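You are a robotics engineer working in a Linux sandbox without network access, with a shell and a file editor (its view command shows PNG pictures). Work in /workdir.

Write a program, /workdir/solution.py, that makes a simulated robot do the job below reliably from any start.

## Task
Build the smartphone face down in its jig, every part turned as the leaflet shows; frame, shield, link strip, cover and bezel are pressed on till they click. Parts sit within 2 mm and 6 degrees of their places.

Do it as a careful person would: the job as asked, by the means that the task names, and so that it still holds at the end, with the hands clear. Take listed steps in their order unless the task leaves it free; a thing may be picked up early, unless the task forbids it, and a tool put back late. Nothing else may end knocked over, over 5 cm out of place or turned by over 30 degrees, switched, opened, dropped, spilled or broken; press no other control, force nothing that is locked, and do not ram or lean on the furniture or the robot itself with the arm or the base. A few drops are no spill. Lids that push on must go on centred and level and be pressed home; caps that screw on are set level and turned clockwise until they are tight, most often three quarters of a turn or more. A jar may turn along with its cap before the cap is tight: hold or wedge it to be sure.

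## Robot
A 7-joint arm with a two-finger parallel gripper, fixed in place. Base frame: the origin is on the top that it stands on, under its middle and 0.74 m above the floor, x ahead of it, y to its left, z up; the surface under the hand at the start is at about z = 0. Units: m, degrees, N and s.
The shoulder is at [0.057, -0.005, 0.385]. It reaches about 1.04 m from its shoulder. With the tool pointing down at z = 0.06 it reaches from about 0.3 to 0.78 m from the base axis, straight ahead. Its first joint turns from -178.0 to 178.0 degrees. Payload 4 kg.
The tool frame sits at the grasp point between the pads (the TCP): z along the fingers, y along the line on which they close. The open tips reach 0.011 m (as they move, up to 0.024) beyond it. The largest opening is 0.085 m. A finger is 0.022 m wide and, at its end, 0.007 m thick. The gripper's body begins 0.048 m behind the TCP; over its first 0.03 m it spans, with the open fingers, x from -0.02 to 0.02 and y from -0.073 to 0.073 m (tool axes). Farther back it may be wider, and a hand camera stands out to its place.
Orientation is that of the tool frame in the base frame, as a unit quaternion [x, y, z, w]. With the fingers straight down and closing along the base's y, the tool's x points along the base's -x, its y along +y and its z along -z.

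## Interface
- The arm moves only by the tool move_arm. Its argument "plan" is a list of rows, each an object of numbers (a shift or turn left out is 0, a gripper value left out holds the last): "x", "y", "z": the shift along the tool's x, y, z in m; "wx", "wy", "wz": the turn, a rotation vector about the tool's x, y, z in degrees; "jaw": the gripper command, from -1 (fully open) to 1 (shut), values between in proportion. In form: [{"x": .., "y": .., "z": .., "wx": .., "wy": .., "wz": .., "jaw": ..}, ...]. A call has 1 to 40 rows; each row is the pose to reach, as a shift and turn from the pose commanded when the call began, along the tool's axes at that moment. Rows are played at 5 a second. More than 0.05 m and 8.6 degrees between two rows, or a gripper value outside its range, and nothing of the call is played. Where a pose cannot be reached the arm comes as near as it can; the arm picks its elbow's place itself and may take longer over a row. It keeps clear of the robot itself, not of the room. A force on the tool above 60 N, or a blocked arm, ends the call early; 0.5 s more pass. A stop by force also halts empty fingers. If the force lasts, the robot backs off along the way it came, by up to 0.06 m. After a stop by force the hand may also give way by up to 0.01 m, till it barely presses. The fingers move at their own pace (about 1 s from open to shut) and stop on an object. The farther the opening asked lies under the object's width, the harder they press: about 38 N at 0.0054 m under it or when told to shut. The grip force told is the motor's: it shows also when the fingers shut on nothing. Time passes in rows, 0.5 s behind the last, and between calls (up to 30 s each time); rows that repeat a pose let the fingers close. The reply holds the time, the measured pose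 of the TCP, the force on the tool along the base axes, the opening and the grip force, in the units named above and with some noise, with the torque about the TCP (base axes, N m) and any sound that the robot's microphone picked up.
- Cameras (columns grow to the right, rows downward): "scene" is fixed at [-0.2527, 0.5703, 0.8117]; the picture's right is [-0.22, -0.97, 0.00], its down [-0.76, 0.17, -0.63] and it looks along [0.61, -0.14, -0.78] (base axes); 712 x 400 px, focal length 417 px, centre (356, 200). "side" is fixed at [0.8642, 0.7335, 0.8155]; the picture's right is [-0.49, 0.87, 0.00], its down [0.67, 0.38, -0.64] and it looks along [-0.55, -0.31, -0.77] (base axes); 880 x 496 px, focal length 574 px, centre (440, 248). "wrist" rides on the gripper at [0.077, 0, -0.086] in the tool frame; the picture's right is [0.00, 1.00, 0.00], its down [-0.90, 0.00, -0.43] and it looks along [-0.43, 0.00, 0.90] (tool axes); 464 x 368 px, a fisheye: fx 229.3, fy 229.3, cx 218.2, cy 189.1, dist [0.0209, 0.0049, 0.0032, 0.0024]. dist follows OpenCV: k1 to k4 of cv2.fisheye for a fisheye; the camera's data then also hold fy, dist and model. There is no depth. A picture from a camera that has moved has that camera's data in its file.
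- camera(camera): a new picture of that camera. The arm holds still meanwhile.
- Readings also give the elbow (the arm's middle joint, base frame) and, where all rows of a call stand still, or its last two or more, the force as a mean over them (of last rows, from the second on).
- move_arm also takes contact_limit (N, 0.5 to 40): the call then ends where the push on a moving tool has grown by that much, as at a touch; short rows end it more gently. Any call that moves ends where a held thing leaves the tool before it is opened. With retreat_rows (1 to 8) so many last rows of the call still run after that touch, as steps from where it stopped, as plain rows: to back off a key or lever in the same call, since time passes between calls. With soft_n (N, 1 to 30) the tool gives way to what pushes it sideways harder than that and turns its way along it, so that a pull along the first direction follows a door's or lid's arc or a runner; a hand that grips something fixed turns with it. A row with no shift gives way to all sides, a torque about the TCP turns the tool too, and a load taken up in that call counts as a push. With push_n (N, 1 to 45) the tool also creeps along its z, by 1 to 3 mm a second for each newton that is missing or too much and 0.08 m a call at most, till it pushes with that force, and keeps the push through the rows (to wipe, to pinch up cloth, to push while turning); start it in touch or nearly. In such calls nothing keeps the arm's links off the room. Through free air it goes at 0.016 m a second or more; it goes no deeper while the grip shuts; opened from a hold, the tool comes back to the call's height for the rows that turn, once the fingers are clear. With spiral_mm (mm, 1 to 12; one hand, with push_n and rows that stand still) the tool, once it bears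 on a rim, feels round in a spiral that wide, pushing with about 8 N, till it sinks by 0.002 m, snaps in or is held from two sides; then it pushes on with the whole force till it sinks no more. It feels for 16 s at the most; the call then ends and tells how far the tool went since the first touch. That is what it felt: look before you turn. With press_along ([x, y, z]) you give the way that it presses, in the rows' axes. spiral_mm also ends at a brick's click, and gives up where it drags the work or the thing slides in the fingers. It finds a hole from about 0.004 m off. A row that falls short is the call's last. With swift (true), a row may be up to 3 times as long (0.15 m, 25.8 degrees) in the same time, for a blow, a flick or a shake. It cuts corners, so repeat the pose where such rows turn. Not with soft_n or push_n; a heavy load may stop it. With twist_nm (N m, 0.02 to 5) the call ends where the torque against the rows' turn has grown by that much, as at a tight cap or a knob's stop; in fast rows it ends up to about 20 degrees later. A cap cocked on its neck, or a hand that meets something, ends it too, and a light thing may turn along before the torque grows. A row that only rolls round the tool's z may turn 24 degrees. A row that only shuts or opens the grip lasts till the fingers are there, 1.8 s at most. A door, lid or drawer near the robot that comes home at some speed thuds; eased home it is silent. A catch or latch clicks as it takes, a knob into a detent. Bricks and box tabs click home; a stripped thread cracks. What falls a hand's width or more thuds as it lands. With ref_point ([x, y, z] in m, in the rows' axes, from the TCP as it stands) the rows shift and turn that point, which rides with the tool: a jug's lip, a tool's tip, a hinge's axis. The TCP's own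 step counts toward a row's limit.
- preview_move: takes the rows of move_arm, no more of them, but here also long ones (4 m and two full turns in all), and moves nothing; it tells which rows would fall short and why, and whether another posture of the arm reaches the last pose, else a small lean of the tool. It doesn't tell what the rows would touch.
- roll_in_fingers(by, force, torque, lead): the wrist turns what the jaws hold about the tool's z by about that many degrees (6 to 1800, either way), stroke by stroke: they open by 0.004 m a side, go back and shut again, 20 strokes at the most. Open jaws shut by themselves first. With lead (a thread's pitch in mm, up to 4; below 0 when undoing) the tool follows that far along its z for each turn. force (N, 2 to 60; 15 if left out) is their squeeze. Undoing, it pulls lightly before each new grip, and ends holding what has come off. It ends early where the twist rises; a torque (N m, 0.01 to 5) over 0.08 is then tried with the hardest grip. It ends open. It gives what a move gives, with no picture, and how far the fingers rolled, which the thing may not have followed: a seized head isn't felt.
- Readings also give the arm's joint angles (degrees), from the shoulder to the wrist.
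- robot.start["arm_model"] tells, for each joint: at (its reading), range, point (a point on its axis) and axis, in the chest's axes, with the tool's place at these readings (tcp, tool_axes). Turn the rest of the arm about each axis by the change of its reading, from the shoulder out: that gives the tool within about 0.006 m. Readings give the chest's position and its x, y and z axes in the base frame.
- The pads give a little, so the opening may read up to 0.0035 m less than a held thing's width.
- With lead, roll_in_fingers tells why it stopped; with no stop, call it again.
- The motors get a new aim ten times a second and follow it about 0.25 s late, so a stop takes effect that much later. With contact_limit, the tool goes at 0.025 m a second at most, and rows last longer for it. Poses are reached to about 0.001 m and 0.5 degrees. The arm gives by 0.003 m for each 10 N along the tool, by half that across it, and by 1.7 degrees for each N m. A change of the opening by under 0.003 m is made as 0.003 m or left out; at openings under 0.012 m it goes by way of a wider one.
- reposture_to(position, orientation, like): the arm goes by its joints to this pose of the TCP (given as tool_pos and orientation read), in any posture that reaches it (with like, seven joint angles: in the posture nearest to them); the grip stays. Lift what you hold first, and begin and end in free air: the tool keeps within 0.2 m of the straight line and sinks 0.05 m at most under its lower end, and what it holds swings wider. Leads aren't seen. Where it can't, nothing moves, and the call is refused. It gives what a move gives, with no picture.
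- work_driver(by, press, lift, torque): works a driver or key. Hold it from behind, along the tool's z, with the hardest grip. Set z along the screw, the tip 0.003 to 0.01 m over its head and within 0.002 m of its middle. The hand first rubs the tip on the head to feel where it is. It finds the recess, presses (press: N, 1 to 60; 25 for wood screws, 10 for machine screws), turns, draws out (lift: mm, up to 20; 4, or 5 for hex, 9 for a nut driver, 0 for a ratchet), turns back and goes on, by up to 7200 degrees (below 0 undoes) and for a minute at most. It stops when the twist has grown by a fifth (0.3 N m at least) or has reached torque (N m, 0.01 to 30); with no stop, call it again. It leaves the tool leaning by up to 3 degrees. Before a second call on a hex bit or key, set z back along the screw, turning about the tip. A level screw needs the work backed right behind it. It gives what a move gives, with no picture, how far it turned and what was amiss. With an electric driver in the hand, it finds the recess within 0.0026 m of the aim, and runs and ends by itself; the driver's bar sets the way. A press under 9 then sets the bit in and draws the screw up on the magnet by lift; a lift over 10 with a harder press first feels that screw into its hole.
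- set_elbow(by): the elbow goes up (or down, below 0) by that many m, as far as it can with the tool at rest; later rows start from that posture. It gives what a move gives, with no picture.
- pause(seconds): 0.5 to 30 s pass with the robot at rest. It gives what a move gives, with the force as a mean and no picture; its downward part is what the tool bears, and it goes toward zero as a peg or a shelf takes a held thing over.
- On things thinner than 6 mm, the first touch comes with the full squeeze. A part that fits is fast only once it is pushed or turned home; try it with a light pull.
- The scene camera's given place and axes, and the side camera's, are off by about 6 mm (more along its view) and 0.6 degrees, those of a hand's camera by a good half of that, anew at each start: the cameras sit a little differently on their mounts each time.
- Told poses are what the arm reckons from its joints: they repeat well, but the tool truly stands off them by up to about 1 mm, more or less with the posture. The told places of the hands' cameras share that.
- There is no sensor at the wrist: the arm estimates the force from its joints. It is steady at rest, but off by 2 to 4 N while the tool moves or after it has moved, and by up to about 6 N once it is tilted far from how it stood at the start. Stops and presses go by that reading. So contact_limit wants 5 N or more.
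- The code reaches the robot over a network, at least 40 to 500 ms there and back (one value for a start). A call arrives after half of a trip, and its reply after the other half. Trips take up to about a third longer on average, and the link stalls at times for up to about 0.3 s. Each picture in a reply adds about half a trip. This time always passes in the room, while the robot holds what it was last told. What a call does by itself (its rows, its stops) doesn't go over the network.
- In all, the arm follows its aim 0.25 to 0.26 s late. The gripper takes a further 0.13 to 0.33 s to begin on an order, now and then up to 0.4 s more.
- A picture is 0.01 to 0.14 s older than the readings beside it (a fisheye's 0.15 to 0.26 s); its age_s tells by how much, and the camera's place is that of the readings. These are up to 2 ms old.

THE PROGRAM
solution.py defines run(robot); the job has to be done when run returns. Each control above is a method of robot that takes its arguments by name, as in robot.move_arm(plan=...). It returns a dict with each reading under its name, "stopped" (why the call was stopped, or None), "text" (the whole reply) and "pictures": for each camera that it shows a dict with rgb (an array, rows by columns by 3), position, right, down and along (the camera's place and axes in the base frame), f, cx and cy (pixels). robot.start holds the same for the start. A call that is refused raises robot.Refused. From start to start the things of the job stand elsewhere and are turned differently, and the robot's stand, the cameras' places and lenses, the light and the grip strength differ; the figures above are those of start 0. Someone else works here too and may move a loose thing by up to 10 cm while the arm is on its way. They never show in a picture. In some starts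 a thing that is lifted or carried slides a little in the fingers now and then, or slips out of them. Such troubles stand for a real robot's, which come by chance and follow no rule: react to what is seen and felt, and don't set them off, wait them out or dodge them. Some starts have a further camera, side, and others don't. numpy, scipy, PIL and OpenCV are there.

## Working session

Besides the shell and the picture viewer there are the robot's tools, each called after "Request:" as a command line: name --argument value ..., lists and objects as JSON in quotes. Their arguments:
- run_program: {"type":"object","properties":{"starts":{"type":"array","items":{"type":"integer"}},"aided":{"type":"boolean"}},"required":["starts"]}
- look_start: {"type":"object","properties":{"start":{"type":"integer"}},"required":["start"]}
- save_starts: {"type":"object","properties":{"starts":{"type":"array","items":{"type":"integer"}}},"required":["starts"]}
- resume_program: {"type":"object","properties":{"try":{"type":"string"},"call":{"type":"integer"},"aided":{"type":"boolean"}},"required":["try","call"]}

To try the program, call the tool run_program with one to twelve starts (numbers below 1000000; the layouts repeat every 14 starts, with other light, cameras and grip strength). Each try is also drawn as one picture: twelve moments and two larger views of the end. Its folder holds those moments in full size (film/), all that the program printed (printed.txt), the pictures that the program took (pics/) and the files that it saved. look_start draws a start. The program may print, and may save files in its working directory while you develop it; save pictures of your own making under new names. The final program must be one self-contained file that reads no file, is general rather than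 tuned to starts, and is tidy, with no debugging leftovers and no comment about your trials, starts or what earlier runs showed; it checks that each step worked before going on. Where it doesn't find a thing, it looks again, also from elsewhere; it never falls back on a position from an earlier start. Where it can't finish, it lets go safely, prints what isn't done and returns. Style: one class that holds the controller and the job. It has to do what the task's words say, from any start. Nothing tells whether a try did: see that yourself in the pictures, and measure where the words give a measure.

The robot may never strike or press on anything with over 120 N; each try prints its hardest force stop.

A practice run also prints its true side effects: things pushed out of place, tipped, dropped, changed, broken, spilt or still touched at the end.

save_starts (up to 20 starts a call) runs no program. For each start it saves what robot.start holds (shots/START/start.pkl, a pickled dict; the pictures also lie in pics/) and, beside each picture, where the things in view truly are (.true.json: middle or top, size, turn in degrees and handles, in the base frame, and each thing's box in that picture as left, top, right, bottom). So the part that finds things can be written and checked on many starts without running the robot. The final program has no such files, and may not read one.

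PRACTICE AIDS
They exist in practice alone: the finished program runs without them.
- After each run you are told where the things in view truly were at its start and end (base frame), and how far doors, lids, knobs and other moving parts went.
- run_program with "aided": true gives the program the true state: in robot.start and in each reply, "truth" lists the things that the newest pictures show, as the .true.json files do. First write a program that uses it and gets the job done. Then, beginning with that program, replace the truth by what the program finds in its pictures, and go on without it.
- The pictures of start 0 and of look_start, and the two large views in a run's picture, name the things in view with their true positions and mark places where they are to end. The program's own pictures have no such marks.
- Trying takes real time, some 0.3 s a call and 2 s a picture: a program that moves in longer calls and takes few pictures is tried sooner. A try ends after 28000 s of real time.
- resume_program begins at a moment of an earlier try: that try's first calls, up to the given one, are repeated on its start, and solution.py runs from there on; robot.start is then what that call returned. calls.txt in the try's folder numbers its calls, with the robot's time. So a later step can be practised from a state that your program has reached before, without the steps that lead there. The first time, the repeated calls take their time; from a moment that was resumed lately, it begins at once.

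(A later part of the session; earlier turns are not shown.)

```bash
cd /workdir; cat src/30_arm.py src/50_plan.py
```

```text
    # ------------------------------------------------------------------ the arm's reach

    def forward(self, joints):
        """The tool's pose at these joint angles, and a point and the axis of each joint."""
        pose, points, axes = np.eye(4), [], []
        for (point, axis, zero), angle in zip(self.chain, joints):
            points.append(self.apply(pose, point))
            axes.append(pose[:3, :3] @ axis)
            step = self.pose(turn=axis * (angle - zero))
            step[:3, 3] = point - step[:3, :3] @ point
            pose = pose @ step
        return pose @ self.chain_end, np.array(points), np.array(axes)

    def wrist_of(self, tool):
        """Where the wrist's middle is, seen from the shoulder."""
        return tool[..., :3, 3] - .3095 * tool[..., :3, 2] - self.shoulder

    def postures(self, tool):
        """Joint angles with the elbow up that reach a pose clear of their stops and of the leaflet, best first."""
        wrist = self.wrist_of(tool)
        if not .247 < np.linalg.norm(wrist) < .729:
            return
        bearing, free = np.arctan2(wrist[1], wrist[0]), [0, 1, 3, 4, 5, 6]
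        for swivel in np.array([0, -.3, .3, -.6, -.9]) * (1 if bearing > 0 else -1):
            joints = np.array([bearing, .6, swivel, 1.6, 0, .9, self.yaw_of(tool @ FACE_DOWN) - bearing + np.pi])
            for _ in range(40):
                pose, points, axes = self.forward(joints)
                error = np.r_[tool[:3, 3] - pose[:3, 3], .3 * cv2.Rodrigues(tool[:3, :3] @ pose[:3, :3].T)[0].ravel()]
                if np.linalg.norm(error) < 1e-4:
                    joints = (joints + np.pi) % (2 * np.pi) - np.pi
                    inside = (joints > self.limits[:, 0] + 3 * DEG) & (joints < self.limits[:, 1] - 3 * DEG)
                    if inside.all() and self.leaflet_gap(joints) > .025:
                        yield joints
                    break
                jacobian = np.c_[np.cross(axes, pose[:3, 3] - points), .3 * axes].T[:, free]
                step = jacobian.T @ np.linalg.solve(jacobian @ jacobian.T + 1e-5 * np.eye(6), error)
                joints[free] += step * min(1, .4 / abs(step).max())
                joints[3] = max(joints[3], .05)

    def reaches(self, tool):
        """Whether the arm can take up a pose. Near the base, the robot is asked whether it would meet itself."""
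        if next(self.postures(tool), None) is None:
            return False
        if np.linalg.norm(tool[:2, 3]) > .42:
            return True
        try:
            verdict = self.robot.preview_move(plan=self.rows_to([tool]))['text']
        except self.robot.Refused:
            return False
        return 'every row is in reach' in verdict or 'another posture' in verdict

    def leaflet_gap(self, joints):
        """How far the forearm, the hand and its camera stay from the leaflet."""
        if self.leaflet is None:
            return 1.0
        tool, points, _ = self.forward(joints)
        wrist = self.wrist_of(tool) + self.shoulder
        balls = np.r_[np.linspace(points[3], wrist, 5), np.linspace(wrist, self.apply(tool, np.array([0, 0, -.02])), 6),
                      [self.apply(tool, CAMERA)]]
        beyond = abs(self.apply(np.linalg.inv(self.leaflet), balls)) - LEAFLET
        return (np.linalg.norm(np.maximum(beyond, 0), axis=1) - np.r_[[.05] * 5, [.06] * 6, .03]).min()

    def hand_points(self, width):
        """Points on the edges of the hand and of its camera, along the tool's axes."""
        _, middles, halves = self.hand_boxes(None, width)
        return np.r_[(middles[:, None] + halves[:, None] * EDGES).reshape(-1, 3), CAMERA + .022 * EDGES]

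    def corners_of(self, name):
        return (CORNERS + (0, 0, 1)) * self.models[name]['size'] / 2

    def load_points(self, tool):
        """Points on the edges of the hand, and the corners of what it holds."""
        points = self.hand_points(self.width)
        if self.held:
            points = np.r_[points, self.apply(self.grip, self.corners_of(self.held))]
        return self.apply(tool, points)

    def lowest(self, tool):
        return self.load_points(tool)[:, 2].min() - self.table

    def lifted(self, tool):
        """The pose, raised as far as it takes to pass over all that lies on the table."""
        return self.shifted(tool, (0, 0, max(0, CRUISE - self.lowest(tool))))

    # ------------------------------------------------------------------ moving

    def note(self, reply):
        self.tool = self.pose(reply['tool_pos'], Rotation.from_quat(reply['orientation']).as_rotvec())
        self.joints = np.radians(reply['joint angles'])
        self.width, self.force = reply['width'], np.array(reply.get('mean force', reply['force']))
        self.reply = reply
        if self.held:
            self.place(self.held, self.tool @ self.grip)

    def command(self, control, **arguments):
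        """Uses one of the robot's controls and keeps the readings that come back."""
        try:
            self.note(getattr(self.robot, control)(**arguments))
        except self.robot.Refused as refusal:
            raise OutOfReach(f'{control} was refused: {refusal}') from None
        self.snaps += self.reply['text'].count('snap')
        if self.reply['stopped']:
            self.aim = self.tool
        if self.held and (self.reply['gripper_force'] < 1.5 or self.width < self.held_width - 1.5 * MM):
            name, self.held = self.held, None
            self.let_lie(name)
            self.astray.add(name)
            raise Trouble(f'the {name} slipped out of the fingers')

    def rows_to(self, poses):
        return [dict(zip(('x', 'y', 'z', 'wx', 'wy', 'wz'), np.r_[shift, turn / DEG].tolist()))
                for shift, turn in (self.gap(self.aim, pose) for pose in poses)]

    def follow(self, poses, **options):
        """Moves the tool through poses, one for each row, and keeps track of the pose that the arm is aiming at."""
        self.command('move_arm', plan=self.rows_to(poses), **options)
        if not self.reply['stopped']:
            self.aim = poses[-1]
            if np.linalg.norm(self.gap(self.tool, self.aim)[0]) > .008 + .0006 * np.linalg.norm(self.force):
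                self.aim = self.tool

    def glide(self, target, step=.025, rest=0, **options):
        """Moves the tool in a straight line, by a step for each row, and lets it rest there for some rows."""
        shift, turn = self.gap(self.aim, target)
        count = min(40 - rest, int(max(np.linalg.norm(shift) / step, np.linalg.norm(turn) / (7 * DEG))) + 1)
        shares = np.minimum(np.arange(1, count + rest + 1) / count, 1)
        self.follow([self.aim @ self.pose(shift * share, turn * share) for share in shares], **options)

    def settle(self, target, tolerance=.3 * MM, tries=3):
        """Corrects the aim till the readings agree with the target."""
        for _ in range(tries):
            shift, turn = self.gap(self.tool, target)
            if np.linalg.norm(shift) < tolerance and np.linalg.norm(turn) < .4 * DEG:
                return
            self.glide(self.aim @ self.pose(.8 * shift, .8 * turn), rest=3)

    def swing(self, target, splits=3):
        """Goes to a pose by the joints, in several hops where one would sag or graze the leaflet."""
        for goal in itertools.islice(self.postures(target), 3):
            path = np.linspace(self.joints, goal, 9)[1:-1]
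            points = np.vstack([self.load_points(self.forward(joints)[0]) for joints in path])
            sags = points[:, 2].min() < self.table + .032 or self.headroom(points, self.held).min() < .005
            grazes = min(self.leaflet_gap(joints) for joints in path) < .015
            if splits and (sags or grazes):
                middle = self.lifted(self.forward(path[3])[0])
                if grazes:
                    middle = self.shifted(middle, .08 * self.leaflet[:3, 2])
                for spread in (0, .2, .4):
                    stop = self.shifted(middle, spread * middle[:3, 3] * (1, 1, 0))
                    if self.reaches(stop):
                        self.swing(stop, splits - 1)
                        return self.swing(target, splits - 1)
            try:
                self.command('reposture_to', position=target[:3, 3].tolist(), like=np.degrees(goal).tolist(),
                             orientation=Rotation.from_matrix(target[:3, :3]).as_quat().tolist())
            except OutOfReach:
                continue
            if self.reply['stopped'] or np.linalg.norm(self.gap(self.tool, target)[0]) > 5 * MM:
                self.aim = self.tool
                raise Trouble(f'the arm did not arrive: {self.reply["stopped"]}')
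            self.aim = target
            return
        raise OutOfReach('the arm finds no way there')

    def rise(self):
        """Goes straight up to cruising height."""
        if self.lowest(self.tool) < CRUISE - 3 * MM:
            self.glide(self.lifted(self.aim), step=.01)

    def climb(self, height):
        """Goes well up, with the elbow on top, from where the arm can turn every way."""
        self.glide(self.shifted(self.aim, (0, 0, max(0, height - self.lowest(self.aim)))))
        if abs(self.joints[2]) > 35 * DEG:
            self.command('set_elbow', by=.3)

    def travel(self, target):
        """Goes to cruising height over a pose, by a higher way where there is no low one."""
        self.rise()
        goal = self.lifted(target)
        try:
            self.swing(goal)
        except OutOfReach:
            self.climb(.16)
            self.swing(self.shifted(goal, (0, 0, .11)))
            self.glide(goal)
            if np.linalg.norm(self.gap(self.tool, goal)[0]) > 5 * MM:
                raise

    def open_to(self, width):
        self.command('move_arm', plan=[{'jaw': float(np.clip(1 - width / .0425, -1, 1))}])

    # ------------------------------------------------------------------ looking

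    def picture(self):
        """A picture from the hand camera, taken once the arm has come to rest."""
        self.command('pause', seconds=.5)
        picture = self.robot.camera(camera='wrist')['pictures']['wrist']
        return self.view_of(picture, self.hand_boxes(self.tool, self.width))

    def outward(self, point):
        """The axis to turn about so that fingers over a point lean away from the arm's base."""
        way = (point - self.shoulder)[:2]
        return np.array([way[1], -way[0], 0]) / np.linalg.norm(way)

    def spin_of(self, tool):
        """Roughly the last joint's angle at a pose."""
        wrist = self.wrist_of(tool)
        return (self.yaw_of(tool @ FACE_DOWN) - np.arctan2(wrist[1], wrist[0])) % (2 * np.pi) - np.pi

    def look_at(self, point, distance, side=0, spin=None, slant=17):
        """Takes a picture of a point from some degrees to one side, with the last joint near an angle.
        The line of sight slants toward the fingers by some degrees, which brings the point toward the picture's middle.
        """
        spin = self.joints[6] if spin is None else spin
        sight = CAMERA + distance * Rotation.from_euler('yx', (-slant, side), degrees=True).apply((0, 0, 1))
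        options = []
        for yaw, lean in itertools.product(range(0, 360, 10), (0, 12, 24, 36, 48, -12, -24)):
            tool = self.pose(turn=self.outward(point) * lean * DEG) @ self.pose(turn=(0, 0, yaw * DEG)) @ FACE_DOWN
            tool = self.lifted(self.shifted(tool, point - self.apply(tool, sight)))
            eye = self.apply(tool, CAMERA) - point
            flatness = max(0, np.arccos(eye[2] / np.linalg.norm(eye)) - 28 * DEG)
            options.append((abs(lean) * DEG + 1.5 * flatness + .2 * abs(self.spin_of(tool) - spin), tool))
        tools = (tool for _, tool in sorted(options, key=lambda option: option[0]) if self.reaches(tool))
        for tool in itertools.islice(tools, 0, 40, 3):
            with contextlib.suppress(OutOfReach):
                self.travel(tool)
                return dict(self.picture(), middle=point)
        raise OutOfReach('no place to look from')

    # ------------------------------------------------------------------ choosing a grip

    @functools.lru_cache(maxsize=64)
    def finger_points(self, width, play, inset=-.3 * MM, half=.0117):
        """Points on the finger tips all the way from holding a width to being play wider, and on the rest of the hand."""
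        across = np.arange(-inset, 8 * MM + play / 2, 1.2 * MM)
        reach = self.tip_reach(width + 2 * np.clip(across - 7 * MM, 0, play / 2))
        tips = [(x, side * (width / 2 + y), z) for x in np.linspace(-half, half, 17) for side in (-1, 1)
                for y, z in zip(across, reach)]
        flanks = [(x, y, z - rise) for x, y, z in tips if abs(x) == half for rise in (.003, .007, .012, .018, .026)]
        return np.r_[tips, flanks, self.hand_points(width + play)]

    def hold_pose(self, width, turn, offset=0.0, pitch=0.0, roll=0.0):
        """The tool's pose on a part, with the lowest corner of its finger tips level with the part's underside."""
        pose = self.pose(turn=(0, 0, turn)) @ self.pose((offset, 0, 0)) @ FACE_DOWN @ self.pose(turn=(roll, 0, 0))
        pose = pose @ self.pose(turn=(0, pitch, 0)) @ self.pose((.011 * np.clip(pitch / .35, -1, 1), 0, BLUNT - self.tip_reach(width)))
        corners = np.array([(x, y, self.tip_reach(width)) for x in (-.011, .011) for y in (-width / 2, width / 2)])
        return self.shifted(pose, (0, 0, -self.apply(pose, corners)[:, 2].min()))

    @functools.lru_cache(maxsize=None)
    def ways_to_hold(self, width, length):
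        """The ways to put the fingers round a plate, plainest first, as arrays:
        the cost, the width held, the pitch, the roll, the pose for taking and the pose once the pads have squared it.
        """
        ways = []
        for quarter, share, pitch, roll in itertools.product(
                range(4), np.linspace(-1, 1, 9), range(-50, 61, 10), (0, -3, 3, -6, 6, -10, 10, -15, 15)):
            across, along = (width, length) if quarter % 2 else (length, width)
            if across < .061:
                span = max(min(.4 * along, along / 2 - 2.5 * MM), 6 * MM * (abs(pitch) < 20))
                holds = [self.hold_pose(across, quarter * np.pi / 2, share * span, pitch * DEG, lean * DEG) for lean in (roll, 0)]
                cost = share ** 2 * (1 + 10 * span) + max(pitch / 15, -pitch / 12) + abs(roll) / 3
                ways.append((cost, across, pitch * DEG, roll * DEG, *holds))
        return [np.array(column) for column in zip(*sorted(ways, key=lambda way: way[0]))]

    def plan_grip(self, name, pose, seat=None, ask=True):
        """The best way to take a part that lies at a pose and to set it on a seat, if one is given; or None."""
        flank, least = self.models[name]['flank'], 1.1 if self.models[name]['size'].max() < SMALL else 1.6
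        ways = self.ways_to_hold(*self.models[name]['shape'][0, 2:4])
        ends = np.array([pose @ ways[4]] + ([] if seat is None else [seat @ ways[5]]))
        stretches = np.linalg.norm(self.wrist_of(ends), axis=-1)
        usable = ((stretches > .247) & (stretches < .729) & (ends[..., 2, 2] < -.45) & (abs(ends[..., 2, 1]) < .6)).all(0)
        costs = ways[0] + 60 * np.maximum(0, stretches - .7).sum(0)
        best, failed = dict(cost=np.inf), self.failed_holds[name]
        for index in sorted(np.flatnonzero(usable), key=lambda index: costs[index]):
            cost, (width, pitch, roll, taking, setting) = costs[index], (column[index] for column in ways[1:])
            if cost >= best['cost']:
                break
            top = flank - BLUNT * np.cos(pitch) - width * abs(np.sin(roll))
            lift = -self.headroom(self.apply(pose @ taking, self.finger_points(width, PLAY)), name).min() / pose[2, 2]
            lift, drop = max(lift, top - min(3 * MM + 2 * MM * abs(pitch), flank + .4 * MM)), 0
            if seat is not None and lift < top + .5 * MM:
                needed = -self.headroom(self.apply(seat @ setting, self.finger_points(width, RELEASE, .5 * MM)), name).min()
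                if seat[2, 2] > .9:
                    wanted = min(needed + .3 * MM, max(top - 2 * MM, needed - MM), top - (least + .3 * len(failed)) * MM)
                    lift = max(lift, wanted, needed - 2.5 * MM)
                drop = max(0, needed - lift * seat[2, 2])
            bite = top - lift
            hold = self.shifted(taking, (0, 0, lift))
            firmness = bite / MM + np.interp(abs(pitch) / DEG, *PITCH_BITE)
            cost += 4 * (1 + len(failed)) * max(0, 1.2 - firmness) + max(0, 2 - bite / MM) + drop / MM
            cost += sum(2.5 for earlier in failed if abs(earlier - hold)[:3, :3].max() < .1)
            if bite < -.5 * MM or drop > 2.6 * MM or cost >= best['cost']:
                continue
            tools = [pose @ hold] + ([] if seat is None else [seat @ self.shifted(setting, (0, 0, lift))])
            tools += [self.lifted(tool) for tool in tools]
            joints = list(itertools.takewhile(lambda found: found is not None, (next(self.postures(tool), None) for tool in tools)))
            if len(joints) == len(tools):
                cost += sum(abs(posture[2]) / 2 + max(0, abs(posture[6]) - 2.8) / 2
                            + (posture[3] > 125 * DEG and abs(posture[4]) > 70 * DEG) for posture in joints)
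                cost += .1 * (abs(joints[0][6] - self.joints[6]) + abs(joints[1][6] - joints[0][6]))
                if cost < best['cost'] and (not ask or all(self.reaches(tool) for tool in tools)):
                    best = dict(cost=cost, hold=hold, width=width, bite=bite)
        return best if 'hold' in best else None

    def free_spots(self, name, room=0.0):
        """Poses on the trays' stands where a part would lie firmly with some room round it, nearest first."""
        stands = [self.poses['large tray'] @ self.pose((x, 0, .011)) for x in (0, .046, .092)]
        stands += [self.stand_of(other) for other in STANDS]
        feet = CORNERS * np.append(self.models[name]['size'][:2] * ((.3, .48) if name == 'cover' else .3) + room, 0)
        spots = [stand @ self.pose(turn=(0, 0, turn)) for stand in stands for turn in np.arange(4) * np.pi / 2]
        return sorted((spot for spot in spots if abs(self.headroom(self.apply(spot, feet), name)).max() < .5 * MM
                       and self.headroom(self.underside(name, spot, 3 * MM + room), name).min() > -.5 * MM),
                      key=lambda spot: np.linalg.norm((spot - self.poses[name])[:2, 3]))

    def plan_move(self, name, spots):
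        """The best grip for moving a part to one of some spots, each given with a cost of its own; or None."""
        plans = [(self.plan_grip(name, self.poses[name], spot, ask=False), spot, extra) for spot, extra in spots]
        best = dict(cost=np.inf)
        for cost, spot, extra in sorted(((plan['cost'] + extra, spot, extra) for plan, spot, extra in plans if plan),
                                        key=lambda option: option[0]):
            plan = cost < best['cost'] and self.plan_grip(name, self.poses[name], spot)
            if plan and plan['cost'] + extra < best['cost']:
                best = dict(plan, spot=spot, cost=plan['cost'] + extra)
        return best if 'spot' in best else None

    def plan_detour(self, name):
        """The best grip for moving a part to a free spot, from which it can go on to its seat; or None."""
        upright, spots = self.upright(name), []
        for spot in self.free_spots(name, 0 if upright else .011)[:12]:
            onward = self.plan_grip(name, spot, self.seat_of(name) if upright else None, ask=False)
            if onward and (upright or np.linalg.norm((spot - self.poses[name])[:2, 3]) > .02):
                spots.append((spot, onward['cost'] + 1))
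        return self.plan_move(name, spots)

    def plan_righting(self, name):
        """The best grip for turning a part from its face onto an edge, or from an edge upright, on a free spot; or None.
        A part that is too thin to stand is let go a little higher up, and leaning so far that it topples upright.
        """
        up, thin = self.models[name]['frame'][:3, 2], self.models[name]['size'][2] < 3.5 * MM
        turns = np.radians(TUMBLES[1:]) * (1.25 if thin else 1) if up[2] < -.5 else [np.cross(up, (0, 0, 60 * DEG))]
        spots = []
        for spot, turn in itertools.product(self.free_spots(name, .011)[:12], turns):
            corners = self.apply(self.pose(turn=turn), self.corners_of(name))
            spot = spot @ self.pose(-np.append(corners.mean(0)[:2], corners[:, 2].min() - .014 * thin), turn)
            spots.append((spot, 2 * np.linalg.norm((spot - self.poses[name])[:2, 3])))
        return self.plan_move(name, spots)

    # ------------------------------------------------------------------ choosing a push

    def awkwardness(self, name, pose):
        """How hard a part would be to pick up at a pose. Where it can't be, the less the arm falls short the better."""
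        plan = self.plan_grip(name, pose, ask=False)
        holds = self.ways_to_hold(*self.models[name]['shape'][0, 2:4])[5]
        stretch = np.linalg.norm(self.wrist_of(pose @ holds), axis=1).min()
        cramped = 40 * max(0, .3 - np.linalg.norm((pose[:3, 3] - self.shoulder)[:2]))
        return cramped + (plan['cost'] if plan else 30 + 300 * max(0, stretch - .68))

    def push_poses(self, name, yaw, contact, way):
        """The tool's poses before and after it pushes a point on the side of a part with that yaw along a way,
        with the lower of its two fingers as it leans outward; or None.
        """
        direction, top = way / np.linalg.norm(way), contact[2] + self.models[name]['flank']
        fingers = self.finger_points(PUSH_OPENING, 0)
        for lean, turn in itertools.product((24, 32, 40), (-np.pi / 2, np.pi / 2)):
            tool = self.pose(turn=self.outward(contact) * lean * DEG) @ self.pose(turn=(0, 0, yaw + turn)) @ FACE_DOWN
            points = self.apply(tool, fingers)
            tool = self.shifted(tool, np.append(contact[:2], top - .007) - points[points[:, 2].argmin()])
            points = self.apply(tool, fingers)
            ahead = ((points[points[:, 2] < top] - contact) @ direction).max()
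            path = [self.shifted(tool, share * way - (ahead + 3 * MM * (1 - share)) * direction) for share in (0, .5, 1)]
            lift = max(0, 1.5 * MM - min(self.headroom(self.apply(stop, fingers), name).min() for stop in path))
            path = [self.shifted(stop, (0, 0, lift)) for stop in path[::2]]
            if lift < 4 * MM and all(self.reaches(stop) for stop in path + [self.lifted(path[0])]):
                return path
        return None

    def shoves(self, name, pose):
        """The ways to move a part on from a pose without lifting it: (effort, the pose that it is likely to end in, the action).
        A finger that pulls a tall part toward the arm leans on its edge, and so drags it more than it turns it.
        """
        width, length, height = self.models[name]['size']
        inward = np.cross((0, 0, -1), self.outward(pose[:3, 3]))
        for share, bearing, turn in itertools.product((.1, .25, .5), range(0, 360, 60), (0, -25, 25) if length < SMALL else (0,)):
            shift = share * max(.025, (width + length) / 2) * self.pose(turn=(0, 0, bearing * DEG))[:3, :3] @ inward
            goal = self.pose(pose[:3, 3] + shift, (0, 0, turn * DEG)) @ self.pose(-pose[:3, 3]) @ pose
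            yield 1 + share + abs(turn) / 60, goal, functools.partial(self.slide, name, goal)
        for side, end, distance in itertools.product((-1, 1), (-1, 1), (.01, .02, .031)) if length > .1 else ():
            way = -side * distance * self.level(pose)[:3, 0]
            path = self.push_poses(name, self.yaw_of(pose), self.apply(pose, np.array([side * width / 2, .4 * end * length, 0])), way)
            turning = .2 if way @ inward > 0 and height > .006 else 1
            pivot = np.array([0, -.55 * end * length, 0])
            goal = pose @ self.pose(pivot, (0, 0, turning * side * end * distance / (.95 * length))) @ self.pose(-pivot)
            goal = self.shifted(goal, (1 - turning) * way)
            if path:
                yield 1, goal, functools.partial(self.push, name, goal, *path)

    def overlap(self, name, pose):
        """The share of a part's underside that would be within other things at a pose."""
        return (self.headroom(self.underside(name, pose, -MM), name) < -1.5 * MM).mean()

    def plan_shove(self, name):
        """The first of up to four shoves after which a part is easiest to pick up: (its awkwardness then, the action); or None."""
        overlap, series, ends = self.overlap(name, self.poses[name]), [(0, 0, self.poses[name], None)], []
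        for _ in range(4):
            options = []
            for _, spent, pose, first in series:
                for effort, goal, action in self.shoves(name, pose):
                    if all(self.overlap(name, stop) <= overlap for stop in ((pose + goal) / 2, goal)):
                        effort += spent + sum(4 for other, earlier in self.shoved
                                              if other == name and abs(self.apply(earlier - goal, self.corners_of(name))).max() < .004)
                        options.append((self.awkwardness(name, goal) + effort, effort, goal, first or action))
            series = []
            for option in sorted(options, key=lambda option: option[0]):
                if len(series) < (2 if self.models[name]['size'].max() < SMALL else 5) and all(abs(self.apply(option[2] - kept[2], self.corners_of(name))).max() > .008 for kept in series):
                    series.append(option)
            ends += [(total, action) for total, _, _, action in series[:1]]
            if not series or series[0][0] - series[0][1] < AWKWARD:
                break
        return min(ends, key=lambda end: end[0], default=None)
```

```bash
cd /workdir; cat src/60_job.py src/90_run.py
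```

```text
    # ------------------------------------------------------------------ carrying parts

    def last_look(self, name, views):
        """The pose of the part under the hand. It must be where the earlier views showed it, as far as it is in sight."""
        noted, view = self.poses[name], self.picture()
        bodies = self.occluders(name, noted)
        edges = self.apply(noted, self.models[name]['points'])
        if self.hidden(edges, self.eye_of(view)[:3, 3], bodies + [view['hand']], 2 * MM).mean() > .8:
            return noted
        pose, share = self.fit(name, noted, [view], (4, 4, .02, .05, .05, 4), (6, 4, 3, 2, 2), bodies)
        self.log('last look', fmt(np.linalg.inv(noted) @ pose), share)
        faded = self.colour_score(name, noted, [view], bodies) < .3 * self.colour_score(name, noted, views, bodies)
        if faded or share < .3 or np.linalg.norm((pose - noted)[:3, 3]) > 3 * MM:
            raise Trouble(f'the {name} is no longer where it was')
        self.place(name, pose)
        return pose

    def take(self, name, plan, views):
        """Grips a part as planned and lifts it."""
        self.log('PLAN', name, fmt(self.poses[name]), 'hold', fmt(plan['hold'] @ FACE_DOWN), *(f'{k} {plan[k]:.4f}' for k in ('cost', 'width', 'bite')))
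        width = plan['width']
        self.open_to(width + PLAY)
        self.travel(self.poses[name] @ plan['hold'])
        pose = self.last_look(name, views)
        tool = self.shifted(pose @ plan['hold'], (0, 0, -np.clip(2.4 * MM - 2 * plan['bite'], 0, 1.2 * MM)))
        self.glide(self.shifted(tool, .008 * pose[:3, 2]), step=.012)
        self.glide(tool, step=2 * MM, rest=3, contact_limit=7)
        if not self.reply['stopped']:
            self.settle(tool, .5 * MM, 1)
        self.log('at grip', fmt(np.linalg.inv(tool) @ self.tool))
        self.open_to(width - SQUEEZE)
        if self.reply['gripper_force'] < 5:
            self.open_to(width + RELEASE)
            self.open_to(width - SQUEEZE - MM)
        self.log('closed', fmt(np.linalg.inv(tool) @ self.tool), self.width, self.reply['gripper_force'], self.force)
        if abs(self.width - width) > 2 * MM or self.reply['gripper_force'] < 2.5:
            self.open_to(width + PLAY)
            raise Trouble(f'the fingers missed the {name}')
        self.held, self.held_width = name, self.width
        self.grip = self.squared(np.linalg.inv(self.tool) @ pose)
        self.glide(self.shifted(self.aim, (0, 0, .008)), step=.003)
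        self.rise()

    def squared(self, grip):
        """A part's pose in the hand once the pads have centred it and laid its sides flat against them."""
        middle = self.pose((0, 0, self.models[self.held]['shape'][0, 5] / 2))
        grip = grip @ middle
        axis = grip[:3, np.argmax(abs(grip[1, :2]))]
        grip[:3, :3] = self.pose(turn=np.cross(axis * np.sign(axis[1]), (0, 1, 0)))[:3, :3] @ grip[:3, :3]
        grip[1, 3] = 0
        return grip @ np.linalg.inv(middle)

    def track_held(self, view):
        """Corrects the held part's pose in the hand from a picture, also after it has slid or swung in the fingers."""
        name = self.held
        crosswise = abs(self.grip[1, 0]) > .7
        spread = (.4, 3, .3, 3, .5, 1) if crosswise else (3, .4, .3, .5, 3, 1)
        tip = self.pose((0, 0, self.tip_reach(self.width)))
        fits = []
        for swing, slide in itertools.product((0, -10, 10), (0, -4, 4)):
            start = self.tool @ tip @ self.pose((slide * MM, 0, 0), (0, swing * DEG, 0)) @ np.linalg.inv(tip) @ self.grip
            riders = [self.boxes_of(other, start @ np.linalg.inv(self.poses[name]) @ self.poses[other])
                      for other in self.fitted if self.rests_on(other, name)]
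            pose, share = self.fit(name, start, [view], spread, (5, 4, 3, 2, 2), riders)
            fits.append((share / (1.3 if swing or slide else 1), pose))
            if fits[0][0] > .5:
                break
        share, pose = max(fits, key=lambda entry: entry[0])
        self.log('   grip', fmt(np.linalg.inv(self.poses[name]) @ pose), round(share, 2), len(fits))
        if share > .2:
            self.grip = np.linalg.inv(self.tool) @ pose
            self.place(name, pose)

    def rub(self, centre, radius):
        """Moves the tool once round a small level circle and back to its centre."""
        angles = np.linspace(0, 2.25 * np.pi, 10)
        self.follow([self.shifted(centre, (radius * np.cos(angle), radius * np.sin(angle), 0)) for angle in angles] + [centre] * 2)

    def set_in(self, name):
        """Carries the held part to its seat, lines it up by sight, lowers it and lets go."""
        rim = -self.headroom(self.underside(name, self.seat_of(name), 2 * MM), name).min()
        self.travel(self.seat_of(name) @ np.linalg.inv(self.grip))
        for height in (rim + .003, rim + .0015):
            view = self.picture()
            self.track_held(view)
            if self.track_phone([view]) < .3:
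                self.find_phone()
                self.travel(self.seat_of(name) @ np.linalg.inv(self.grip))
                self.track_phone([self.picture()])
            tool = self.seat_of(name) @ np.linalg.inv(self.grip)
            drop = max(0, -self.headroom(self.apply(tool, self.finger_points(self.width, RELEASE, half=.0105)), name).min())
            if drop > 5 * MM:
                raise Trouble(f'the {name} has shifted in the fingers')
            self.glide(self.shifted(tool, (0, 0, max(height, drop + MM))), step=.008, rest=2)
        floor = max(drop, HOVER if name in CLICKING else 0)
        self.log('above', 'rim', round(rim / MM, 1), 'drop', round(drop / MM, 1), fmt(np.linalg.inv(self.seat_of(name)) @ self.poses[name]))
        self.settle(self.shifted(tool, (0, 0, max(rim, floor) + .6 * MM)), .3 * MM, 4)
        for radius in (1.1 * MM, 1.8 * MM, 2.5 * MM, None):
            self.glide(self.shifted(self.aim, (0, 0, tool[2, 3] + floor - .8 * MM - self.aim[2, 3])), step=.7 * MM, rest=3, contact_limit=6)
            self.log('down', fmt(np.linalg.inv(self.seat_of(name)) @ self.poses[name]), self.force)
            if radius is None or rim < floor + .8 * MM or self.tool[2, 3] < tool[2, 3] + floor + min(1.3 * MM, (rim - floor) / 2):
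                break
            self.rub(self.shifted(tool, (0, 0, self.tool[2, 3] - 1.2 * MM - tool[2, 3])), radius)
            self.glide(self.shifted(self.tool, (0, 0, -.5 * MM)))
        self.release()
        self.place(name, self.seat_of(name))

    def release(self):
        self.held = None
        self.open_to(self.held_width + RELEASE)
        self.glide(self.shifted(self.aim, (0, 0, .008)), step=.003)
        self.rise()

    def set_down(self, spot=None):
        """Puts the held part down gently, on a spot or else right where it is."""
        name = self.held
        if spot is not None:
            self.travel(spot @ np.linalg.inv(self.grip))
            if self.upright(name) and spot[2, 2] > .9:
                self.track_held(self.picture())
            self.glide(self.lifted(spot @ np.linalg.inv(self.grip)))
        points = np.r_[self.underside(name, self.poses[name]), self.apply(self.poses[name], self.corners_of(name)),
                       self.apply(self.tool, self.finger_points(self.width, RELEASE))]
        fall = self.headroom(points, name).min()
        self.glide(self.shifted(self.aim, (0, 0, min(0, .005 - fall))), step=.008)
        self.glide(self.shifted(self.aim, (0, 0, -.001 - min(fall, .005))), step=MM, rest=2, contact_limit=6)
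        self.log('set down', name, fmt(self.poses[name]), round(fall / MM, 1))
        self.release()
        self.let_lie(name)

    def let_go(self):
        """Leaves the hand empty and raised."""
        if self.held:
            name = self.held
            spots = (spot for spot in self.free_spots(name) if self.held and self.reaches(spot @ np.linalg.inv(self.grip)))
            for spot in itertools.islice(spots, 4):
                with contextlib.suppress(Trouble):
                    self.set_down(spot)
        with contextlib.suppress(Trouble):
            if self.held:
                self.set_down()
        with contextlib.suppress(Trouble):
            self.rise()

    # ------------------------------------------------------------------ pushing parts

    def touch_pose(self, name, opening, move):
        """A pose of the tool with its tips on the middle of a part's top, from which it can make a move."""
        pose, model = self.poses[name], self.models[name]
        height = model['shape'][self.top_plate(model, np.zeros((1, 2)))[0], 5] if name == 'cover' else model['size'][2]
        top = self.pose(self.apply(pose, np.array([0, 0, height])), (0, 0, self.yaw_of(pose)))
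        turns = np.arange(0, 360, 15 if opening else 90) * DEG
        options = []
        for turn, pitch in itertools.product(turns, np.array([0, -10, 10, -20, 20, -30, 30, -40, 40, -50, 50]) * DEG):
            tool = top @ self.hold_pose(opening, turn, 0, pitch)
            crowding = max(0, MM - self.headroom(self.apply(tool, self.finger_points(opening, 0)), name).min())
            stretch = max(np.linalg.norm(self.wrist_of(end)) for end in (tool, move @ tool))
            options.append((3 * abs(pitch) + 500 * crowding + 60 * max(0, stretch - .7) + .1 * abs(self.spin_of(tool) - self.joints[6]), tool))
        for _, tool in sorted(options, key=lambda option: option[0]):
            if all(self.reaches(end) for end in (tool, self.lifted(tool), move @ tool)):
                return tool
        raise OutOfReach(f'the {name} is out of reach')

    def slide(self, name, goal, beyond=0.0, wiggle=0.0):
        """Slides a part toward a pose with the finger tips resting on its top. They go some way beyond, as they slip."""
        pose = self.poses[name]
        self.shoved.append((name, goal))
        shift = (goal - pose)[:3, 3] * (1, 1, 0)
        shift *= 1.2 + beyond / max(np.linalg.norm(shift), .5 * MM)
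        turn = 1.2 * self.yaw_of(goal @ np.linalg.inv(pose))
        count = 4 + int(max(np.linalg.norm(shift) / (2.5 * MM), abs(turn) / (2.5 * DEG)))
        moves = [self.pose(pose[:3, 3] + share * shift, (0, 0, share * turn)) @ self.pose(-pose[:3, 3])
                 for share in np.linspace(0, 1, min(count, 40))]
        opening = max(0, min(.04, self.models[name]['size'][:2].min() - .026))
        self.open_to(opening)
        tool = self.touch_pose(name, opening, moves[-1])
        self.log('SLIDE', name, np.round(shift / MM, 1), round(turn / DEG), fmt(tool @ FACE_DOWN))
        self.travel(tool)
        self.glide(self.shifted(tool, (0, 0, .005)), step=.008)
        self.glide(self.shifted(tool, (0, 0, -.005)), step=.5 * MM, contact_limit=5)
        tool = self.shifted(tool, (0, 0, self.tool[2, 3] - 1.5 * MM - tool[2, 3]))
        self.follow([move @ tool for move in moves])
        self.log('slid', fmt(np.linalg.inv(self.aim) @ self.tool), self.force)
        if wiggle:
            self.rub(self.aim, wiggle)
        self.glide(self.shifted(self.aim, (0, 0, .008)), step=.003)
        self.rise()
        self.place(name, goal)

    def push(self, name, goal, start, finish):
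        """Pushes one end of a long part sideways, so that it turns toward a pose."""
        self.log('PUSH', name, fmt(self.poses[name]), '->', fmt(goal), fmt(start @ FACE_DOWN))
        self.shoved.append((name, goal))
        self.open_to(PUSH_OPENING)
        self.travel(start)
        self.glide(self.shifted(start, (0, 0, .012)), step=.008)
        self.glide(start, step=1.5 * MM, rest=2, contact_limit=7)
        if not self.reply['stopped']:
            self.glide(finish, step=2 * MM, rest=2, contact_limit=12)
            self.place(name, goal)
            self.glide(self.shifted(self.aim, .15 * (start - finish)[:3, 3]))
        self.glide(self.shifted(self.aim, -.012 * start[:3, 2]), step=.004)
        self.rise()

    def press(self, name, force):
        """Presses on the middle of a part with the shut fingers."""
        self.open_to(0)
        tool = self.touch_pose(name, 0, np.eye(4))
        self.travel(tool)
        self.glide(self.shifted(tool, (0, 0, .004)), step=.008)
        self.glide(self.shifted(tool, (0, 0, -.004 - force / 2000)), step=.6 * MM, contact_limit=force)
        self.log('pressed', name, fmt(np.linalg.inv(tool) @ self.tool), self.force)
        self.glide(self.shifted(self.aim, (0, 0, .008)), step=.002)
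        self.rise()

    def press_strip(self, force):
        """Presses on the link strip with one finger while the other, on the shield, keeps the main board from tipping."""
        ends = self.apply(self.poses['main board'], np.array([(-10, 6, 7.5), (-3, -41, 7.5)]) * MM)
        way = ends[1] - ends[0]
        opening = np.linalg.norm(way) - .007
        self.open_to(opening)
        tools = [self.pose(ends.mean(0), (0, 0, np.arctan2(way[1], way[0]))) @ self.hold_pose(opening, turn) for turn in (-np.pi / 2, np.pi / 2)]
        tool = min(tools, key=lambda tool: abs(self.spin_of(tool)) + 10 * (not self.reaches(tool)))
        self.travel(tool)
        self.glide(self.shifted(tool, (0, 0, .003)), step=.008, rest=2)
        snaps, drift = self.snaps, np.zeros(3)
        for depth in np.arange(0, 40, 2) * MM:
            self.glide(self.shifted(tool, drift - (0, 0, depth)), step=1.5 * MM, rest=3)
            error = (tool - self.tool)[:3, 3]
            drift += np.clip(.5 * error * (1, 1, 0), -MM, MM)
            if self.snaps > snaps or self.force[2] > force or error[2] > .009 or self.reply['stopped']:
                break
        self.log('pressed strip', round(depth / MM), np.round(error / MM, 1), self.force, self.snaps - snaps)
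        self.glide(self.shifted(tool, (0, 0, .004)), step=3 * MM)
        self.rise()

    # ------------------------------------------------------------------ the job

    def carry(self, name, plan, views):
        """Carries a part to its seat or to the spot that the plan names. The hold counts as failed till that is done."""
        self.failed_holds[name].append(plan['hold'])
        self.take(name, plan, views)
        if 'spot' in plan:
            self.set_down(plan['spot'])
        else:
            self.set_in(name)
        self.failed_holds[name].clear()

    def move(self, name, plan, views):
        """Carries a part as planned; or slides or pushes it, where it is hard to take."""
        pose, shove = self.poses[name], None
        hardness = self.awkwardness(name, pose) if not plan or plan['cost'] > AWKWARD else 0
        if not plan or hardness > AWKWARD and sum(other == name for other, _ in self.shoved) < 6:
            shove = self.plan_shove(name)
        self.log('carry', name, plan and round(plan['cost'], 1), 'hardness', round(hardness, 1), 'shove', shove and round(shove[0], 1))
        if shove and (not plan or shove[0] < hardness - 1.5):
            shove[1]()
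        elif plan:
            self.carry(name, plan, views)
        else:
            raise Trouble(f'the fingers find no room at the {name}')

    def in_the_way(self, name):
        """The loose parts that lie on a part or on the phone."""
        return [other for other in self.lying_on(name) + self.lying_on('jig') if other != name]

    def bring(self, name, views):
        """Sets a part on its seat, or else does one thing that makes way for that."""
        for other in self.in_the_way(name)[:1]:
            views = self.locate(other)
            if other in self.in_the_way(name):
                self.move(other, self.plan_detour(other), views)
            return
        if self.upright(name):
            plan = self.plan_grip(name, self.poses[name], self.seat_of(name))
            if not plan or plan['cost'] > AWKWARD:
                plan = min(filter(None, (plan, self.plan_detour(name))), key=lambda option: option['cost'], default=None)
        else:
            near_phone = (abs(self.gap(self.poses['jig'], self.poses[name])[0]) < (.07, .1, 1)).all()
            cramped = near_phone != (len(self.failed_holds[name]) % 4 > 1)
            plan = cramped and self.plan_detour(name) or self.plan_righting(name) or self.plan_detour(name)
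        self.move(name, plan, views)

    def sits_well(self, name, views, hovering, slack):
        """Whether a part lies on its seat, or just over it before it clicks, and not on a wall beside it.
        A small part may hide the wall of its pocket from the side, so it is also seen from straight above.
        """
        base = self.seats[name][0]
        pocketed = base == 'frame' and self.models[name]['size'].max() < SMALL
        if pocketed:
            views = views + [self.look_at(self.top_of(name, self.poses[name]), .135, slant=0)]
        aside, turned, lowest, highest = self.misfit(name, views)
        if pocketed and aside + (highest - lowest) / 2 > 1.9 * MM * slack or base == 'main board' and lowest < -3 * MM:
            return False
        return (aside < (1.2 if hovering else 1.5) * MM * slack and turned < (3 if hovering else 4) * DEG * slack
                and aside + highest < 3.3 * MM * slack + HOVER * hovering)

    def mend(self, name, views, attempt):
        """Sets a part in anew, or nudges it toward its seat, more firmly with each attempt."""
        turned = abs(self.yaw_of(np.linalg.inv(self.seat_of(name)) @ self.poses[name]))
        if turned > 15 * DEG or attempt % 3 == 2 or self.seats[name][0] in ('main board', 'battery'):
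            plan = self.plan_grip(name, self.poses[name], self.seat_of(name))
            if plan:
                return self.carry(name, plan, views)
        walled = self.seats[name][0] not in ('main board', 'battery')
        self.slide(name, self.seat_of(name), min(1 + 2 * attempt, 6) * MM * walled, 1.2 * MM * walled)

    def check_board(self):
        """Finds the main board anew, as nothing holds it on the battery, and lays it back there if it has slid far."""
        views = self.locate('main board')
        self.place('main board', self.level(self.poses['main board']))
        self.track_phone(views)
        shift, turn = self.gap(self.seat_of('main board'), self.poses['main board'])
        self.log('BOARD', np.round(shift / MM, 1), np.round(turn / DEG, 1))
        if np.linalg.norm(shift) > 5 * MM or np.linalg.norm(turn) > 8 * DEG:
            self.install('main board')

    def install(self, name):
        """Works on a part till it is on its seat and, if it is one that clicks, has been heard to."""
        self.fitted.discard(name)
        base, snaps, presses, mends = self.seats[name][0], self.snaps, 0, 0
        for _ in range(26):
            try:
                self.open_to(.085)
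                for other in sorted(self.astray - {name}):
                    self.locate(other)
                waiting = name in CLICKING and self.snaps == snaps
                if base == 'main board':
                    if not waiting:
                        self.place(name, self.seat_of(name))
                        break
                    self.check_board()
                views = self.locate(name)
                slack = 1.7 if self.snaps > snaps or base == 'battery' else 1 + max(0, mends - 3) / 5
                if not self.upright(name) or self.distance_to_seat(name, self.poses[name]) > .006:
                    self.bring(name, views)
                elif not self.sits_well(name, views, waiting, slack):
                    self.log('MEND', name, mends)
                    mends += 1
                    self.mend(name, views, mends - 1)
                elif waiting:
                    presses += 1
                    if presses % 4 == 0:
                        self.mend(name, views, 2)
                    elif name == 'link strip':
                        self.press_strip(min(52, 43 + 3 * presses))
                    else:
                        self.press(name, min(40, 25 + 5 * presses))
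                else:
                    break
            except Trouble as trouble:
                print(f'{trouble}; trying again')
                self.let_go()
        else:
            raise Stuck(f'the {name} could not be put in its place')
        self.fitted.add(name)

    def check_inside(self):
        """Looks over the parts in the frame before they are covered, and sees to any that has come off its seat."""
        doubtful = []
        with contextlib.suppress(Trouble):
            views = [self.look_at(self.poses['frame'][:3, 3], .15, side) for side in (-17, 17)]
            self.track_phone(views)
            for name in [name for name in PARTS if self.seats[name][0] == 'frame' and name in self.fitted]:
                rating, pose = self.rate(name, self.poses[name], views, (2, 2, 1, 3, 3, 5), (4, 3, 2, 2))
                self.log('CHECK', name, round(rating, 2), fmt(np.linalg.inv(self.seat_of(name)) @ pose))
                if rating < .36 or self.distance_to_seat(name, pose) > 1.7 * MM:
                    doubtful.append(name)
        for name in doubtful:
            self.install(name)

    def prepare(self):
        """Gets to know the bench."""
        for attempt in range(3):
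            try:
                self.calibrate(self.find_jig())
                break
            except Trouble:
                if attempt == 2:
                    raise
        self.survey()
        self.find_leaflet()
        self.find_trays()
        self.take_stock()

    def build(self):
        """Does the whole job, and leaves the hand empty and clear of it."""
        try:
            self.prepare()
            for name, base, place in STEPS:
                self.log('=====', name)
                if name == 'cover':
                    self.check_inside()
                self.seats[name] = base, place
                self.install(name)
            print('the phone is built')
        except (Trouble, Stuck) as trouble:
            print(f'{trouble}; not done: {", ".join(name for name in PARTS if name not in self.fitted)}')
        self.let_go()
        with contextlib.suppress(Trouble):
            self.open_to(.085)
            self.climb(.12)


def run(robot):
    PhoneBuilder(robot).build()
```

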